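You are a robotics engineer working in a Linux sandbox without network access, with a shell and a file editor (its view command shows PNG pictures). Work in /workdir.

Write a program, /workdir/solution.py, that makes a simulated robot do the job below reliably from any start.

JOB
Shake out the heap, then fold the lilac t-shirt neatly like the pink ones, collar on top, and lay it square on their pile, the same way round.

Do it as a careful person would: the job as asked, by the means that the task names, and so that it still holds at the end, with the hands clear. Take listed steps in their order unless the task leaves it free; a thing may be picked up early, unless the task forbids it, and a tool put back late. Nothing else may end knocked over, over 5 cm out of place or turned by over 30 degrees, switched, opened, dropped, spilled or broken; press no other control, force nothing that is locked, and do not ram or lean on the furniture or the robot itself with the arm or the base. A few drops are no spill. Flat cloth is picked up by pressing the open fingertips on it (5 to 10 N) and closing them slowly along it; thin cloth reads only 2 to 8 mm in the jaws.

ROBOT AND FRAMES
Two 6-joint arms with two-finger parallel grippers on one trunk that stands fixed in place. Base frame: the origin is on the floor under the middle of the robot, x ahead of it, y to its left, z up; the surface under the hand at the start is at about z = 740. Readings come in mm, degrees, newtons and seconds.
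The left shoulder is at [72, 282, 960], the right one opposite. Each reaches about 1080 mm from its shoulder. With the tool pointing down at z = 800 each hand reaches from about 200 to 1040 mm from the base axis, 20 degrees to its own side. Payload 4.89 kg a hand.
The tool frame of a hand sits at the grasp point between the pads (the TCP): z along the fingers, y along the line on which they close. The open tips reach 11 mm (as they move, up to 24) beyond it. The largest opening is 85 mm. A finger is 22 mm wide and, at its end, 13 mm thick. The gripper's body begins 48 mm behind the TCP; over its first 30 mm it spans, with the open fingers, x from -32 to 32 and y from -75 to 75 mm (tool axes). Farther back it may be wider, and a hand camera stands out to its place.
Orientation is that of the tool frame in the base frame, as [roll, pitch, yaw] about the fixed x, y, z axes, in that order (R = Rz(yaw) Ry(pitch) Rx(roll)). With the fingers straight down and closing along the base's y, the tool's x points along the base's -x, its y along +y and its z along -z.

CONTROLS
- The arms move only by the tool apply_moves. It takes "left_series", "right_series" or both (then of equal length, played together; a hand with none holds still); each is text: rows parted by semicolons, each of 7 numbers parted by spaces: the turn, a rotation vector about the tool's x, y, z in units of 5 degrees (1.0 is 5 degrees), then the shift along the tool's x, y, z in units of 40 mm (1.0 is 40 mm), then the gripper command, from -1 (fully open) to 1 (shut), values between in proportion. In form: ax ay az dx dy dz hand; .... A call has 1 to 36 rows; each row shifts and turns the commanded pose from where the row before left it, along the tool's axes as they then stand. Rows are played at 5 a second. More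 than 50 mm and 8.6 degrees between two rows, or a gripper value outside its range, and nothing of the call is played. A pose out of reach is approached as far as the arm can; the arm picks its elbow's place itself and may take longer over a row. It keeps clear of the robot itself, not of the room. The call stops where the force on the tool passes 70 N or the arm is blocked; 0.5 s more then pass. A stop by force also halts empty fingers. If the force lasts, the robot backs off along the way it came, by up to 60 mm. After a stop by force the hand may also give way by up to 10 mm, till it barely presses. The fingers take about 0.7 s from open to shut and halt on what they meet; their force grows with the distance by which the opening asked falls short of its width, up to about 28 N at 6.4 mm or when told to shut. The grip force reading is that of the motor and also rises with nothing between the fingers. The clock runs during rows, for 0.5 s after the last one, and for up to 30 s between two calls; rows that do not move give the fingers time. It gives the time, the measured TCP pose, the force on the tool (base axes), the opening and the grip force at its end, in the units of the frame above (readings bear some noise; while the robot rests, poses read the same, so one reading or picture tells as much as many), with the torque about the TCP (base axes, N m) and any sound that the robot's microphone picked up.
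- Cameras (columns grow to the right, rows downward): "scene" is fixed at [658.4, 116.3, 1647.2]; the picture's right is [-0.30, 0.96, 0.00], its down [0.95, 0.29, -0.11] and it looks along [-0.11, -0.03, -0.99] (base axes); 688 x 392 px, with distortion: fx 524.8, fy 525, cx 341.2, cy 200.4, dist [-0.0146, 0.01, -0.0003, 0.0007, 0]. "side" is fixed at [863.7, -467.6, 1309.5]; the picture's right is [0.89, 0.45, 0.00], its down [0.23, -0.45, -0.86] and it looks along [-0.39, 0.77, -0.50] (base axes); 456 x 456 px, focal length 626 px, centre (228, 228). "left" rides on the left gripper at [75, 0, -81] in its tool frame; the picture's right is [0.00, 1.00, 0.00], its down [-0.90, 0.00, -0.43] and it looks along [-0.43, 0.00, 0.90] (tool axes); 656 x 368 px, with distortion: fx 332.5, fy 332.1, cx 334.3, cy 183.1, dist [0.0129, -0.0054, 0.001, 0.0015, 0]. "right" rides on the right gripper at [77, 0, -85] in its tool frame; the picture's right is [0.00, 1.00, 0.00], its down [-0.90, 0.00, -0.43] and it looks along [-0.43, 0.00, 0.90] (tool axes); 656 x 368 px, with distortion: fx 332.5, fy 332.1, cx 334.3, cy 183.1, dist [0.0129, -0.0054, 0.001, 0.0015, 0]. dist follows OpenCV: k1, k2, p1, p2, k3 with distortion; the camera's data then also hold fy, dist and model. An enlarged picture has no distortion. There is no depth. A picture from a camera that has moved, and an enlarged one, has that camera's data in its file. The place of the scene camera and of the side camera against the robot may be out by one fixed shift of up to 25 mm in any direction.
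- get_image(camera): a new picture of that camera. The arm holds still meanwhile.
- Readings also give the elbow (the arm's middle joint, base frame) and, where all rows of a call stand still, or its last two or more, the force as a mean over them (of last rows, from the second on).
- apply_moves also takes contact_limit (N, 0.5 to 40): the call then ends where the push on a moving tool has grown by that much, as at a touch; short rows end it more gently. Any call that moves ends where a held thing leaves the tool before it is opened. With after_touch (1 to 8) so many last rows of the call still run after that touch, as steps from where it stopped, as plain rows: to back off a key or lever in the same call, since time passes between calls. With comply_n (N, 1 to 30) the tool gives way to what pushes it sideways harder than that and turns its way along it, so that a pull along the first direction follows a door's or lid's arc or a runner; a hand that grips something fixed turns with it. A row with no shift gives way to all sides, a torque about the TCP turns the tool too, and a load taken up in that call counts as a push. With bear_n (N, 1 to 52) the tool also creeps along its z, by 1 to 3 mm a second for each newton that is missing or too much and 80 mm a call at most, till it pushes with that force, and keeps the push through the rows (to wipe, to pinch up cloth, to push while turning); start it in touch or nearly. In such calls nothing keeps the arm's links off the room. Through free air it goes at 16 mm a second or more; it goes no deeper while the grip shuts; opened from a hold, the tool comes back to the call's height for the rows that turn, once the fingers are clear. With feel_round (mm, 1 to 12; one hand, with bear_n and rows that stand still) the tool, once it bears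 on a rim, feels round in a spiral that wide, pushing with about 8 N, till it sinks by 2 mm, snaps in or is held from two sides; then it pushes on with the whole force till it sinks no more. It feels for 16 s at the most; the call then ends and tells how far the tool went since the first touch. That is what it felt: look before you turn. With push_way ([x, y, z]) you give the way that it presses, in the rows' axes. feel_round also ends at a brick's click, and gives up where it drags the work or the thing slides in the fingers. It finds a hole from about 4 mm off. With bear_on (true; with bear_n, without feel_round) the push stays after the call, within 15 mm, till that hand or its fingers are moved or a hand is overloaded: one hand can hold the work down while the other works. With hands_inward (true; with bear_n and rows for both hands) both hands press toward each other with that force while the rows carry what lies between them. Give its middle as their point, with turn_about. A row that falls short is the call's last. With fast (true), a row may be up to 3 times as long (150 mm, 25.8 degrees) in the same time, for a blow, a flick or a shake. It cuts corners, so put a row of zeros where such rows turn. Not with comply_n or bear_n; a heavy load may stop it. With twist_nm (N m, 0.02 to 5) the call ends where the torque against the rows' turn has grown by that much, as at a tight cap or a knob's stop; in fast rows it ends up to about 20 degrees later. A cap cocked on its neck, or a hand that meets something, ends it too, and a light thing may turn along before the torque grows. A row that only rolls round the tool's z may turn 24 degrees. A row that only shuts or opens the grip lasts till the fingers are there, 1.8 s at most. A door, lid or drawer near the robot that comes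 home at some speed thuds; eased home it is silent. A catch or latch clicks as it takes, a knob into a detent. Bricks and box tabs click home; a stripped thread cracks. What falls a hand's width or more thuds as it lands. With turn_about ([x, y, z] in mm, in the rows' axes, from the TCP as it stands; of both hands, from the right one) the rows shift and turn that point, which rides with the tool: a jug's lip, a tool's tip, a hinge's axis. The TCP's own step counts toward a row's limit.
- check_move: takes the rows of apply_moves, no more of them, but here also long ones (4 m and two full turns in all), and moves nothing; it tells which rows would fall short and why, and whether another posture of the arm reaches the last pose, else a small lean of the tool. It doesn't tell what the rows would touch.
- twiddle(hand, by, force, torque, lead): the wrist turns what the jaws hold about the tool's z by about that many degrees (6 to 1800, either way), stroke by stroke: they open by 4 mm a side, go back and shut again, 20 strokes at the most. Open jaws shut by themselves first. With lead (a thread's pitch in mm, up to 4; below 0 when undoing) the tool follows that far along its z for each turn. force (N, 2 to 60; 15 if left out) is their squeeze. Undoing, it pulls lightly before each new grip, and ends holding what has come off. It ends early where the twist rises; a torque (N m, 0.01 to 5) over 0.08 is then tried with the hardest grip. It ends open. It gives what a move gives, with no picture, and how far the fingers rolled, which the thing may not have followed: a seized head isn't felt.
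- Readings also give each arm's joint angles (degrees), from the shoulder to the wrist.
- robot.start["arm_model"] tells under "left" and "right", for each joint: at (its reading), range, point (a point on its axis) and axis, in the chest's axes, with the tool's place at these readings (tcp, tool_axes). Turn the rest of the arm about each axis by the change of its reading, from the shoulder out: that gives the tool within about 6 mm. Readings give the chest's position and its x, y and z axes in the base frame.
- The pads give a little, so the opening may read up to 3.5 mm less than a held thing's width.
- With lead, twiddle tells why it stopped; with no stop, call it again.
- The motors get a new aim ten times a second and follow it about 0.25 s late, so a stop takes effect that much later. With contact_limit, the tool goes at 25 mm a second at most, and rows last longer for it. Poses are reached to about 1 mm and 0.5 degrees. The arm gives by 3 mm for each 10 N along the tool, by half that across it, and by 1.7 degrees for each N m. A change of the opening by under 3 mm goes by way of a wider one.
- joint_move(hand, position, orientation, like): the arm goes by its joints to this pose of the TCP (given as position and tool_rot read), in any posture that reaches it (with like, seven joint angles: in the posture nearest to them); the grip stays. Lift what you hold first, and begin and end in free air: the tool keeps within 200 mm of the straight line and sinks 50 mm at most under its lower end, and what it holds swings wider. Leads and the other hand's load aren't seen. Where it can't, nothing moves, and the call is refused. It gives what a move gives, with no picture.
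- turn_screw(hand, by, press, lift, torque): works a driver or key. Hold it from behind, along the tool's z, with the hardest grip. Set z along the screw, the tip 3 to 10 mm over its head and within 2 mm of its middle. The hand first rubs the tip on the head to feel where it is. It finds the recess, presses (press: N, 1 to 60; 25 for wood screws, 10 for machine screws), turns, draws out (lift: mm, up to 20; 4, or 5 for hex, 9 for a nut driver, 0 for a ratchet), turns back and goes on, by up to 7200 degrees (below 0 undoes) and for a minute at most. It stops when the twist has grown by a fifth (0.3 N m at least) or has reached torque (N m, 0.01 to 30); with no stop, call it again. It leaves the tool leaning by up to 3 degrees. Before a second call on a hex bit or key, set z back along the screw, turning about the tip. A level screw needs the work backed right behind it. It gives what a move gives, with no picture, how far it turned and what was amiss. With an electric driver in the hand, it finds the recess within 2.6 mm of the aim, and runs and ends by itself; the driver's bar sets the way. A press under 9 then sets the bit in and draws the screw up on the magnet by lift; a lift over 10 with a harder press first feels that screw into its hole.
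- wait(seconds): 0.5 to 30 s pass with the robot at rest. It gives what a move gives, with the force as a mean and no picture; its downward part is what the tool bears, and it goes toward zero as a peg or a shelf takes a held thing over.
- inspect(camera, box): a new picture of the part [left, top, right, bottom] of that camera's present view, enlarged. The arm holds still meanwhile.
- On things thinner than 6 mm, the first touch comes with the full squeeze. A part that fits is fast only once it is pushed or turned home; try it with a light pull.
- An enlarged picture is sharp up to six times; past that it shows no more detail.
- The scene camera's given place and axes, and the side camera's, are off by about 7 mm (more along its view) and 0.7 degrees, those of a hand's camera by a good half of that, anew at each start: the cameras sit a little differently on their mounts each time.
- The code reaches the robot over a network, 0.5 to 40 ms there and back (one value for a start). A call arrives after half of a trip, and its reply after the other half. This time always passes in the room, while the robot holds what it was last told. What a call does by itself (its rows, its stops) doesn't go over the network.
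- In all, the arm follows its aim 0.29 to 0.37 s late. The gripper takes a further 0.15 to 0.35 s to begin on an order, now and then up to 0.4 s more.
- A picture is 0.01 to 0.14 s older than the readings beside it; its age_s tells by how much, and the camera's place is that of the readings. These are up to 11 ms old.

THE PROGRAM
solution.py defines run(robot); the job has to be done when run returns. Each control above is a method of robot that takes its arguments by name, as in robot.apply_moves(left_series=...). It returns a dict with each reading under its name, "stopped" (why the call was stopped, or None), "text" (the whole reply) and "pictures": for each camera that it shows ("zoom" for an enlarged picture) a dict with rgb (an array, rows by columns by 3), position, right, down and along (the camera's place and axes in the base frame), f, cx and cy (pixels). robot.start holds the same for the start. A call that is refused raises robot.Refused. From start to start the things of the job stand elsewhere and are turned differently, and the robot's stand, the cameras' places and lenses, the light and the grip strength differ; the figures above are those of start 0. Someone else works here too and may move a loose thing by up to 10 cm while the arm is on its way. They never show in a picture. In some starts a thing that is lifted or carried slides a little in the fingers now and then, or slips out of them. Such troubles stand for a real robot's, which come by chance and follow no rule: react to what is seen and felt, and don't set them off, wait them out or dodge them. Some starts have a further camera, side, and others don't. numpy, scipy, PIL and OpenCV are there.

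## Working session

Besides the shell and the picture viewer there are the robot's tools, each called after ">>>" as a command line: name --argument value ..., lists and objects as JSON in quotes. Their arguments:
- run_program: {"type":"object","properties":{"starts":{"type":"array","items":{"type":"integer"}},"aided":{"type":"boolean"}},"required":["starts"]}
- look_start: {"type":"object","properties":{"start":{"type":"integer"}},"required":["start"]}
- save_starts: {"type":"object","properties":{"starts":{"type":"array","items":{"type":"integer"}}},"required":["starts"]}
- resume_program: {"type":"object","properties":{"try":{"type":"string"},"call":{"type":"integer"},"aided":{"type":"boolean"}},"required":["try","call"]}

Start 0 reads:
clock: 0.0
left_position: [460.8, 319.1, 1022.4]
left_tool_rot: [180.0, 0.0, -180.0]
left_ft_force: [-0.2, 0.2, -0.6]
left_moment: [-0.01, 0.01, -0.02]
left_opening: 85.0
left_grasp_force: 0.0
left_joint angles: [-4.8, -11.5, 0.0, 118.1, 106.7, 90.0, -4.8]
left_elbow: [-25.8, 404.0, 1374.5]
right_position: [606.2, -176.8, 1076.1]
right_tool_rot: [-180.0, 0.0, -180.0]
right_ft_force: [0.6, -1.0, 0.0]
right_moment: [0.03, 0.0, -0.01]
right_opening: 85.4
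right_grasp_force: 0.0
right_joint angles: [11.0, 12.9, 0.0, 85.3, 98.2, 90.0, 11.0]
right_elbow: [153.6, -393.1, 1375.1]
chest position: [0.0, 0.0, 959.9]
chest axes: [[1.0, 0.0, 0.0], [0.0, 1.0, 0.0], [0.0, 0.0, 1.0]]
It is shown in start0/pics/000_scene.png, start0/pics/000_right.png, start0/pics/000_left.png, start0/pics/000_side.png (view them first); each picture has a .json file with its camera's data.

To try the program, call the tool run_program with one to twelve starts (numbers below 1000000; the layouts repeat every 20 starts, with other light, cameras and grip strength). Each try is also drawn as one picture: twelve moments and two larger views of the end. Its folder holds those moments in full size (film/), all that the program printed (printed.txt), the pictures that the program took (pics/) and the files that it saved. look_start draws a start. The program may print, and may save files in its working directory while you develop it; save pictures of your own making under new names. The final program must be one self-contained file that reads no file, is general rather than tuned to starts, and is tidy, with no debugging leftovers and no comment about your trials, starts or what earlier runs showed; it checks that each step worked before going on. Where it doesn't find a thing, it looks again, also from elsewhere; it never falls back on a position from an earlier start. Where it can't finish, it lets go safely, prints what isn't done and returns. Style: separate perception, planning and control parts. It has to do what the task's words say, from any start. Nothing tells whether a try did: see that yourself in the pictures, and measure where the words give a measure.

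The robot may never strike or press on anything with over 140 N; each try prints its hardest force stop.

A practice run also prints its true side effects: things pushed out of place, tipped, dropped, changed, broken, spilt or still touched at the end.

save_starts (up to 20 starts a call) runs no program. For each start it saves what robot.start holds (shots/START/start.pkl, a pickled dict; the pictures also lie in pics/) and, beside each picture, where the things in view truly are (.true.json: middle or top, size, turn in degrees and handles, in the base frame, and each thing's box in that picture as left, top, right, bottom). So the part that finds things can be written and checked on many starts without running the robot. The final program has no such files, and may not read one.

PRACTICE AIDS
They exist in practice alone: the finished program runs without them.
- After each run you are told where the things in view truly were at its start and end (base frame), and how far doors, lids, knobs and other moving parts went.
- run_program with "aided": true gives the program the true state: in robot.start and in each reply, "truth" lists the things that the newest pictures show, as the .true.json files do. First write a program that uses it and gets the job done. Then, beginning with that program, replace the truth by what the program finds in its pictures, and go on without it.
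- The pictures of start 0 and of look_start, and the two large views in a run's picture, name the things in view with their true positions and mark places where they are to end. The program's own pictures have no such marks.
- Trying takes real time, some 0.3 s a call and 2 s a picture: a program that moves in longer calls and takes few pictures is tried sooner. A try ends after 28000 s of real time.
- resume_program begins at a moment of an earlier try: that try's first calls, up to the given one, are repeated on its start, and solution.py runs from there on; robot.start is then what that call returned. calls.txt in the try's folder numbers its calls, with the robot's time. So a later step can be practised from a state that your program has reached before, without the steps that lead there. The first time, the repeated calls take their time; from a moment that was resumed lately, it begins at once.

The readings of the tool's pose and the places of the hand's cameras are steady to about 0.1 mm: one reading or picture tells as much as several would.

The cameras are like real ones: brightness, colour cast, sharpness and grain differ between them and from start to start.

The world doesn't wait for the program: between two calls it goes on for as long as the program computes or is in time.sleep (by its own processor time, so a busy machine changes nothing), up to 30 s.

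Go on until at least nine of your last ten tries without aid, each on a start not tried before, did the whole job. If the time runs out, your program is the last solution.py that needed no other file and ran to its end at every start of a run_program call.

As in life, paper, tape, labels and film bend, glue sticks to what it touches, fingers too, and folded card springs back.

```bash
cd /workdir; ls -laR . | head -100; nproc; free -g; python3 -c "import numpy, scipy, cv2, PIL; print(numpy.__version__, scipy.__version__, cv2.__version__, PIL.__version__)"; python3 --version; pip list 2>/dev/null
```

```text
.:
total 16
drwxr-xr-x  4 agent agent 4096 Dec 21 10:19 .
drwxr-xr-x 22 root  root  4096 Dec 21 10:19 ..
drwxr-xr-x  2 agent agent 4096 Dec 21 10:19 pics
drwxr-xr-x  3 agent agent 4096 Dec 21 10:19 start0

./pics:
total 8
drwxr-xr-x 2 agent agent 4096 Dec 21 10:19 .
drwxr-xr-x 4 agent agent 4096 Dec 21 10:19 ..

./start0:
total 12
drwxr-xr-x 3 agent agent 4096 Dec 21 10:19 .
drwxr-xr-x 4 agent agent 4096 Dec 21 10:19 ..
drwxr-xr-x 2 agent agent 4096 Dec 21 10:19 pics

./start0/pics:
total 1108
drwxr-xr-x 2 agent agent   4096 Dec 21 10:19 .
drwxr-xr-x 3 agent agent   4096 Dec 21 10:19 ..
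-rw-r--r-- 1 agent agent    270 Jan  1  1970 000_left.json
-rw-r--r-- 1 agent agent 252499 Jan  1  1970 000_left.png
-rw-r--r-- 1 agent agent    269 Jan  1  1970 000_right.json
-rw-r--r-- 1 agent agent 266762 Jan  1  1970 000_right.png
-rw-r--r-- 1 agent agent    272 Jan  1  1970 000_scene.json
-rw-r--r-- 1 agent agent 337003 Jan  1  1970 000_scene.png
-rw-r--r-- 1 agent agent    195 Jan  1  1970 000_side.json
-rw-r--r-- 1 agent agent 244576 Jan  1  1970 000_side.png
2
               total        used        free      shared  buff/cache   available
Mem:               3           0           3           0           0           3
Swap:              0           0           0
2.3.5 1.16.1 4.12.0 12.3.0
Python 3.13.15
```

View /workdir/start0/pics/000_scene.png

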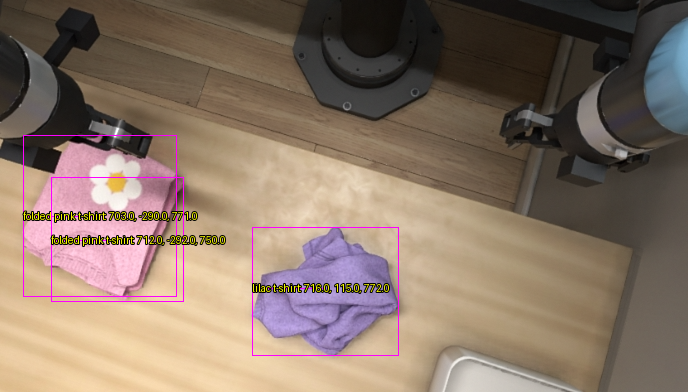

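View /workdir/start0/pics/000_right.png

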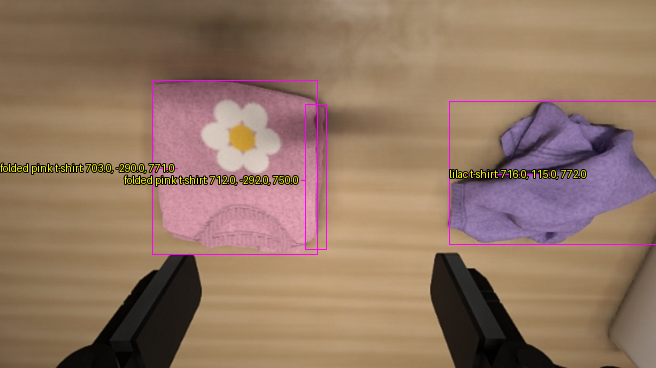

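View /workdir/start0/pics/000_left.png

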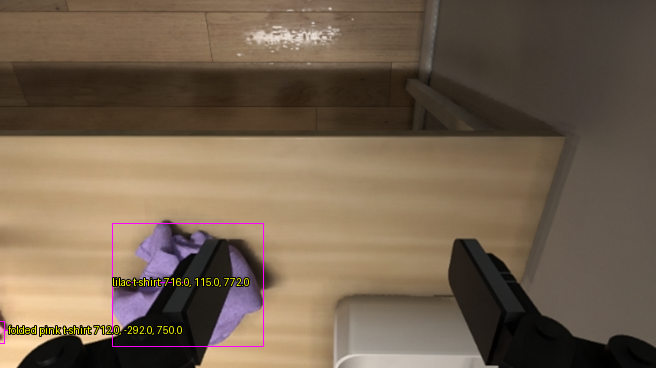

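View /workdir/start0/pics/000_side.png

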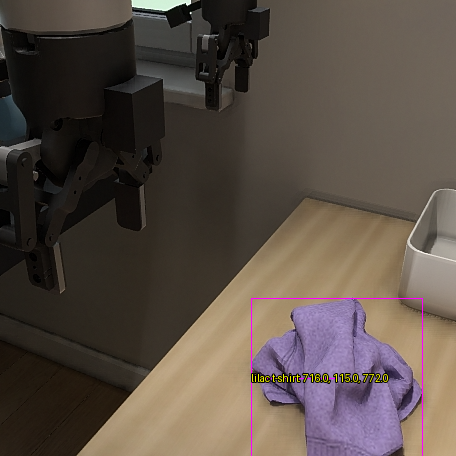

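>>> save_starts --starts '[0,1,2,3,4,5,6,7,8,9,10,11,12,13,14,15,16,17,18,19]'

```text
shots/0: start.pkl, pics/000_scene.true.json, pics/000_right.true.json, pics/000_left.true.json, pics/000_side.true.json
shots/1: start.pkl, pics/000_scene.true.json, pics/000_right.true.json, pics/000_left.true.json, pics/000_side.true.json
shots/2: start.pkl, pics/000_scene.true.json, pics/000_right.true.json, pics/000_left.true.json, pics/000_side.true.json
shots/3: start.pkl, pics/000_scene.true.json, pics/000_right.true.json, pics/000_left.true.json, pics/000_side.true.json
shots/4: start.pkl, pics/000_scene.true.json, pics/000_right.true.json, pics/000_left.true.json, pics/000_side.true.json
shots/5: start.pkl, pics/000_scene.true.json, pics/000_right.true.json, pics/000_left.true.json, pics/000_side.true.json
shots/6: start.pkl, pics/000_scene.true.json, pics/000_right.true.json, pics/000_left.true.json, pics/000_side.true.json
shots/7: start.pkl, pics/000_scene.true.json, pics/000_right.true.json, pics/000_left.true.json, pics/000_side.true.json
shots/8: start.pkl, pics/000_scene.true.json, pics/000_right.true.json, pics/000_left.true.json, pics/000_side.true.json
shots/9: start.pkl, pics/000_scene.true.json, pics/000_right.true.json, pics/000_left.true.json, pics/000_side.true.json
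shots/10: start.pkl, pics/000_scene.true.json, pics/000_right.true.json, pics/000_left.true.json, pics/000_side.true.json
shots/11: start.pkl, pics/000_scene.true.json, pics/000_right.true.json, pics/000_left.true.json, pics/000_side.true.json
shots/12: start.pkl, pics/000_scene.true.json, pics/000_right.true.json, pics/000_left.true.json, pics/000_side.true.json
shots/13: start.pkl, pics/000_scene.true.json, pics/000_right.true.json, pics/000_left.true.json, pics/000_side.true.json
shots/14: start.pkl, pics/000_scene.true.json, pics/000_right.true.json, pics/000_left.true.json, pics/000_side.true.json
shots/15: start.pkl, pics/000_scene.true.json, pics/000_right.true.json, pics/000_left.true.json, pics/000_side.true.json
shots/16: start.pkl, pics/000_scene.true.json, pics/000_right.true.json, pics/000_left.true.json, pics/000_side.true.json
shots/17: start.pkl, pics/000_scene.true.json, pics/000_right.true.json, pics/000_left.true.json, pics/000_side.true.json
shots/18: start.pkl, pics/000_scene.true.json, pics/000_right.true.json, pics/000_left.true.json, pics/000_side.true.json
shots/19: start.pkl, pics/000_scene.true.json, pics/000_right.true.json, pics/000_left.true.json, pics/000_side.true.json
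```

```bash
cd /workdir; cat start0/pics/*.json
```

```text
{"position": [385.1, 319.4, 1103.5], "right": [0.0004, 1.0, 0.0003], "down": [0.9017, -0.0005, 0.4322], "along": [0.4322, 0.0002, -0.9017], "f": 332.5, "cx": 334.3, "cy": 183.1, "fy": 332.1, "dist": [0.0129, -0.0054, 0.001, 0.0015, 0], "model": "radial", "age_s": 0.083}{"position": [528.9, -177.1, 1160.7], "right": [0.0007, 1.0, 0.0006], "down": [0.902, -0.0009, 0.4319], "along": [0.4319, 0.0003, -0.902], "f": 332.5, "cx": 334.3, "cy": 183.1, "fy": 332.1, "dist": [0.0129, -0.0054, 0.001, 0.0015, 0], "model": "radial", "age_s": 0.083}{"position": [658.4, 116.3, 1647.2], "right": [-0.2962, 0.9551, 0.0], "down": [0.9493, 0.2944, -0.1104], "along": [-0.1054, -0.0327, -0.9939], "f": 524.8, "cx": 341.2, "cy": 200.4, "fy": 525.0, "dist": [-0.0146, 0.01, -0.0003, 0.0007, 0], "model": "radial", "age_s": 0.08}{"position": [863.7, -467.6, 1309.5], "right": [0.8922, 0.4516, 0.0], "down": [0.2268, -0.448, -0.8648], "along": [-0.3906, 0.7716, -0.5022], "f": 626.4, "cx": 228.0, "cy": 228.0, "age_s": 0.072}
```

```bash
cd /workdir; ls shots/0 shots/0/pics; cat shots/0/pics/000_scene.true.json; echo; python3 -c "
import pickle
s=pickle.load(open('shots/0/start.pkl','rb'))
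for k,v in s.items():
    if k=='pictures':
        for c,p in v.items():
            print(c,{kk:(vv if kk!='rgb' else vv.shape) for kk,vv in p.items()})
    else: print(k,':',v)
"
mkdir -p tmp
python3 - <<'E'
import pickle,numpy as np,cv2,json
ims=[]
for i in range(20):
    s=pickle.load(open(f'shots/{i}/start.pkl','rb'))
    p=s['pictures']['scene']
    print(i,p['rgb'].shape,p['position'],p['along'],p['right'],p['f'],list(s['pictures']))
    im=p['rgb'][...,::-1].copy()
    c=np.zeros((400,690,3),np.uint8)
    k=min(400/im.shape[0],690/im.shape[1]); im=cv2.resize(im,None,fx=k,fy=k)
    c[:im.shape[0],:im.shape[1]]=im[:400,:690]
    cv2.putText(c,str(i),(5,25),0,1,(0,255,0),2)
    ims.append(c)
for k in range(2):
    a=ims[k*10:k*10+10]+[np.zeros_like(ims[0])]*2
    cv2.imwrite(f'tmp/m{k}.jpg',np.vstack([np.hstack(a[r*3:r*3+3]) for r in range(4)]))
E
```

```text
shots/0:
pics
start.pkl

shots/0/pics:
000_left.json
000_left.png
000_left.true.json
000_right.json
000_right.png
000_right.true.json
000_scene.json
000_scene.png
000_scene.true.json
000_side.json
000_side.png
000_side.true.json
{"time_s": 0.0, "things": [{"name": "lilac t-shirt", "centre": [716.0, 115.0, 772.0], "corners": [[614.0, 87.0, 749.0], [796.0, 1.0, 744.0], [818.0, 146.0, 748.0], [704.0, 224.0, 798.0]], "top_z": 834.0, "box": [252, 227, 398, 355]}, {"name": "folded pink t-shirt", "centre": [703.0, -290.0, 771.0], "size": [215.0, 244.0, 21.0], "yaw": -96.0, "tilt": 0, "foot_top_z": [761.0, 781.0], "box": [23, 135, 176, 296]}, {"name": "folded pink t-shirt", "centre": [712.0, -292.0, 750.0], "size": [215.0, 244.0, 21.0], "yaw": -98.0, "tilt": 0, "foot_top_z": [738.0, 762.0], "box": [51, 177, 183, 301]}]}
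stopped : None
text : clock: 0.0
left_position: [460.8, 319.1, 1022.4]
left_tool_rot: [180.0, 0.0, -180.0]
left_ft_force: [-0.2, 0.2, -0.6]
left_moment: [-0.01, 0.01, -0.02]
left_opening: 85.0
left_grasp_force: 0.0
left_joint angles: [-4.8, -11.5, 0.0, 118.1, 106.7, 90.0, -4.8]
left_elbow: [-25.8, 404.0, 1374.5]
right_position: [606.2, -176.8, 1076.1]
right_tool_rot: [-180.0, 0.0, -180.0]
right_ft_force: [0.6, -1.0, 0.0]
right_moment: [0.03, 0.0, -0.01]
right_opening: 85.4
right_grasp_force: 0.0
right_joint angles: [11.0, 12.9, 0.0, 85.3, 98.2, 90.0, 11.0]
right_elbow: [153.6, -393.1, 1375.1]
chest position: [0.0, 0.0, 959.9]
chest axes: [[1.0, 0.0, 0.0], [0.0, 1.0, 0.0], [0.0, 0.0, 1.0]]
clock : 0.0
left_position : [460.8, 319.1, 1022.4]
left_tool_rot : [180.0, 0.0, -180.0]
left_ft_force : [-0.2, 0.2, -0.6]
left_moment : [-0.01, 0.01, -0.02]
left_opening : 85.0
left_grasp_force : 0.0
left_joint angles : [-4.8, -11.5, 0.0, 118.1, 106.7, 90.0, -4.8]
left_elbow : [-25.8, 404.0, 1374.5]
right_position : [606.2, -176.8, 1076.1]
right_tool_rot : [-180.0, 0.0, -180.0]
right_ft_force : [0.6, -1.0, 0.0]
right_moment : [0.03, 0.0, -0.01]
right_opening : 85.4
right_grasp_force : 0.0
right_joint angles : [11.0, 12.9, 0.0, 85.3, 98.2, 90.0, 11.0]
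right_elbow : [153.6, -393.1, 1375.1]
chest position : [0.0, 0.0, 959.9]
chest axes : [[1.0, 0.0, 0.0], [0.0, 1.0, 0.0], [0.0, 0.0, 1.0]]
scene {'position': array([ 658.4,  116.3, 1647.2]), 'right': array([-0.2962,  0.9551,  0.    ]), 'down': array([ 0.9493,  0.2944, -0.1104]), 'along': array([-0.1054, -0.0327, -0.9939]), 'f': 524.8, 'cx': 341.2, 'cy': 200.4, 'fy': 525.0, 'dist': array([-0.0146,  0.01  , -0.0003,  0.0007,  0.    ]), 'model': 'radial', 'age_s': 0.08, 'rgb': (392, 688, 3)}
right {'position': array([ 528.9, -177.1, 1160.7]), 'right': array([7.e-04, 1.e+00, 6.e-04]), 'down': array([ 9.020e-01, -9.000e-04,  4.319e-01]), 'along': array([ 4.319e-01,  3.000e-04, -9.020e-01]), 'f': 332.5, 'cx': 334.3, 'cy': 183.1, 'fy': 332.1, 'dist': array([ 0.0129, -0.0054,  0.001 ,  0.0015,  0.    ]), 'model': 'radial', 'age_s': 0.083, 'rgb': (368, 656, 3)}
left {'position': array([ 385.1,  319.4, 1103.5]), 'right': array([4.e-04, 1.e+00, 3.e-04]), 'down': array([ 9.017e-01, -5.000e-04,  4.322e-01]), 'along': array([ 4.322e-01,  2.000e-04, -9.017e-01]), 'f': 332.5, 'cx': 334.3, 'cy': 183.1, 'fy': 332.1, 'dist': array([ 0.0129, -0.0054,  0.001 ,  0.0015,  0.    ]), 'model': 'radial', 'age_s': 0.083, 'rgb': (368, 656, 3)}
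side {'position': array([ 863.7, -467.6, 1309.5]), 'right': array([0.8922, 0.4516, 0.    ]), 'down': array([ 0.2268, -0.448 , -0.8648]), 'along': array([-0.3906,  0.7716, -0.5022]), 'f': 626.4, 'cx': 228.0, 'cy': 228.0, 'age_s': 0.072, 'rgb': (456, 456, 3)}
arm_model : {'left': {'at': [-4.8, -11.49, 0.0, 118.14, 106.66, 89.97, -4.78], 'range': [[-170.0, 170.0], [-95.0, 112.0], [0.0, 0.0], [2.0, 164.0], [-66.0, 273.0], [-170.0, 170.0], [-175.0, 175.0]], 'point': [[60.0, 420.0, 0.0], [71.6, 282.5, 0.0], [71.6, 282.5, 0.0], [-23.8, 405.9, 416.5], [350.5, 437.4, 304.2], [361.1, 310.8, 304.2], [460.8, 319.1, 204.2]], 'axis': [[0.0, 0.0, -1.0], [-0.0837, 0.9965, 0.0], [0.0, 0.0, 0.0], [-0.0837, 0.9965, 0.0], [0.0837, -0.9965, 0.0], [0.9965, 0.0837, 0.0003], [-0.0003, 0.0005, 1.0]], 'slides': [False, False, False, False, False, False, False], 'tcp': [460.8, 319.1, 62.2], 'tool_axes': [[-1.0, -0.0003, -0.0003], [-0.0003, 1.0, -0.0005], [0.0003, -0.0005, -1.0]]}, 'right': {'at': [11.05, 12.88, 0.0, 85.35, 98.23, 90.0, 11.05], 'range': [[-170.0, 170.0], [-95.0, 112.0], [0.0, 0.0], [2.0, 164.0], [-66.0, 273.0], [-170.0, 170.0], [-175.0, 175.0]], 'point': [[60.0, -420.0, 0.0], [33.6, -284.6, 0.0], [33.6, -284.6, 0.0], [151.6, -395.0, 414.3], [532.4, -320.6, 358.2], [508.1, -196.0, 358.2], [606.2, -176.8, 258.2]], 'axis': [[0.0, 0.0, 1.0], [-0.1916, 0.9815, 0.0], [0.0, 0.0, 0.0], [-0.1916, 0.9815, 0.0], [0.1916, -0.9815, 0.0], [-0.9815, -0.1916, -0.0001], [0.0001, 0.0, -1.0]], 'slides': [False, False, False, False, False, False, False], 'tcp': [606.2, -176.8, 116.2], 'tool_axes': [[-1.0, 0.0, -0.0001], [0.0, 1.0, 0.0], [0.0001, 0.0, -1.0]]}}
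0 (392, 688, 3) [ 658.4  116.3 1647.2] [-0.1054 -0.0327 -0.9939] [-0.2962  0.9551  0.    ] 524.8 ['scene', 'right', 'left', 'side']
1 (392, 688, 3) [ 444.5  165.3 1641.3] [ 0.1536 -0.0152 -0.988 ] [-0.0988 -0.9951  0.    ] 524.8 ['scene', 'right', 'left', 'side']
2 (392, 688, 3) [ 370.1  104.6 1654.8] [ 0.2093  0.1034 -0.9724] [ 0.4429 -0.8966  0.    ] 524.8 ['scene', 'right', 'left', 'side']
3 (392, 688, 3) [ 202.4  141.2 1638.6] [ 0.4139 -0.0197 -0.9101] [-0.0476 -0.9989  0.    ] 524.8 ['scene', 'right', 'left', 'side']
4 (392, 688, 3) [ 809.6   59.1 1593.8] [-0.3708  0.1318 -0.9193] [0.335  0.9422 0.    ] 524.8 ['scene', 'right', 'left', 'side']
5 (392, 688, 3) [ 266.2   94.  1591.4] [ 0.3869 -0.0134 -0.922 ] [-0.0346 -0.9994  0.    ] 524.8 ['scene', 'right', 'left', 'side']
6 (392, 688, 3) [ 282.7  108.3 1584.2] [ 0.4549 -0.01   -0.8905] [-0.0219 -0.9998  0.    ] 524.8 ['scene', 'right', 'left', 'side']
7 (392, 688, 3) [ 763.6  256.6 1588.5] [-0.3427 -0.0437 -0.9384] [-0.1265  0.992   0.    ] 524.8 ['scene', 'right', 'left', 'side']
8 (392, 688, 3) [ 638.3  108.3 1658.2] [-0.0115  0.0302 -0.9995] [0.     0.9995 0.0302] 524.8 ['scene', 'right', 'left', 'side']
9 (392, 688, 3) [  59.2  103.6 1955.3] [ 0.4089  0.1182 -0.9049] [ 0.2776 -0.9607  0.    ] 524.8 ['scene', 'right', 'left', 'side']
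10 (392, 688, 3) [ 831.   111.4 1550.3] [-0.3188  0.1211 -0.9401] [0.355  0.9349 0.    ] 524.8 ['scene', 'right', 'left', 'side']
11 (392, 688, 3) [ 280.6   18.8 1631.5] [ 0.3125  0.1831 -0.9321] [ 0.5054 -0.8629  0.    ] 524.8 ['scene', 'right', 'left', 'side']
12 (392, 688, 3) [ 677.6  111.9 1615.3] [-0.258  -0.0256 -0.9658] [-0.0988  0.9951  0.    ] 524.8 ['scene', 'right', 'left', 'side']
13 (392, 688, 3) [ 435.    30.9 1672.5] [ 0.1211 -0.0888 -0.9887] [-0.5916 -0.8063  0.    ] 510.5 ['scene', 'right', 'left', 'side']
14 (392, 688, 3) [ 337.8  218.8 1658.7] [ 0.2335 -0.1174 -0.9652] [-0.4492 -0.8934  0.    ] 524.8 ['scene', 'right', 'left', 'side']
15 (392, 688, 3) [ 850.    47.9 1627. ] [-0.3735  0.0122 -0.9275] [0.0326 0.9995 0.    ] 524.8 ['scene', 'right', 'left', 'side']
16 (392, 688, 3) [ 832.1  194.3 1600.4] [-0.3899 -0.024  -0.9205] [-0.0614  0.9981  0.    ] 524.8 ['scene', 'right', 'left', 'side']
17 (392, 688, 3) [ 274.8  -54.3 1571. ] [ 0.3908  0.2013 -0.8982] [ 0.4578 -0.889   0.    ] 524.8 ['scene', 'right', 'left', 'side']
18 (392, 688, 3) [ 290.5  236.2 1603.9] [ 0.3561 -0.2562 -0.8986] [-0.5839 -0.8118  0.    ] 524.8 ['scene', 'right', 'left', 'side']
19 (392, 688, 3) [ 339.6  204.4 1598. ] [ 0.378  -0.0513 -0.9244] [-0.1346 -0.9909  0.    ] 524.8 ['scene', 'right', 'left', 'side']
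```

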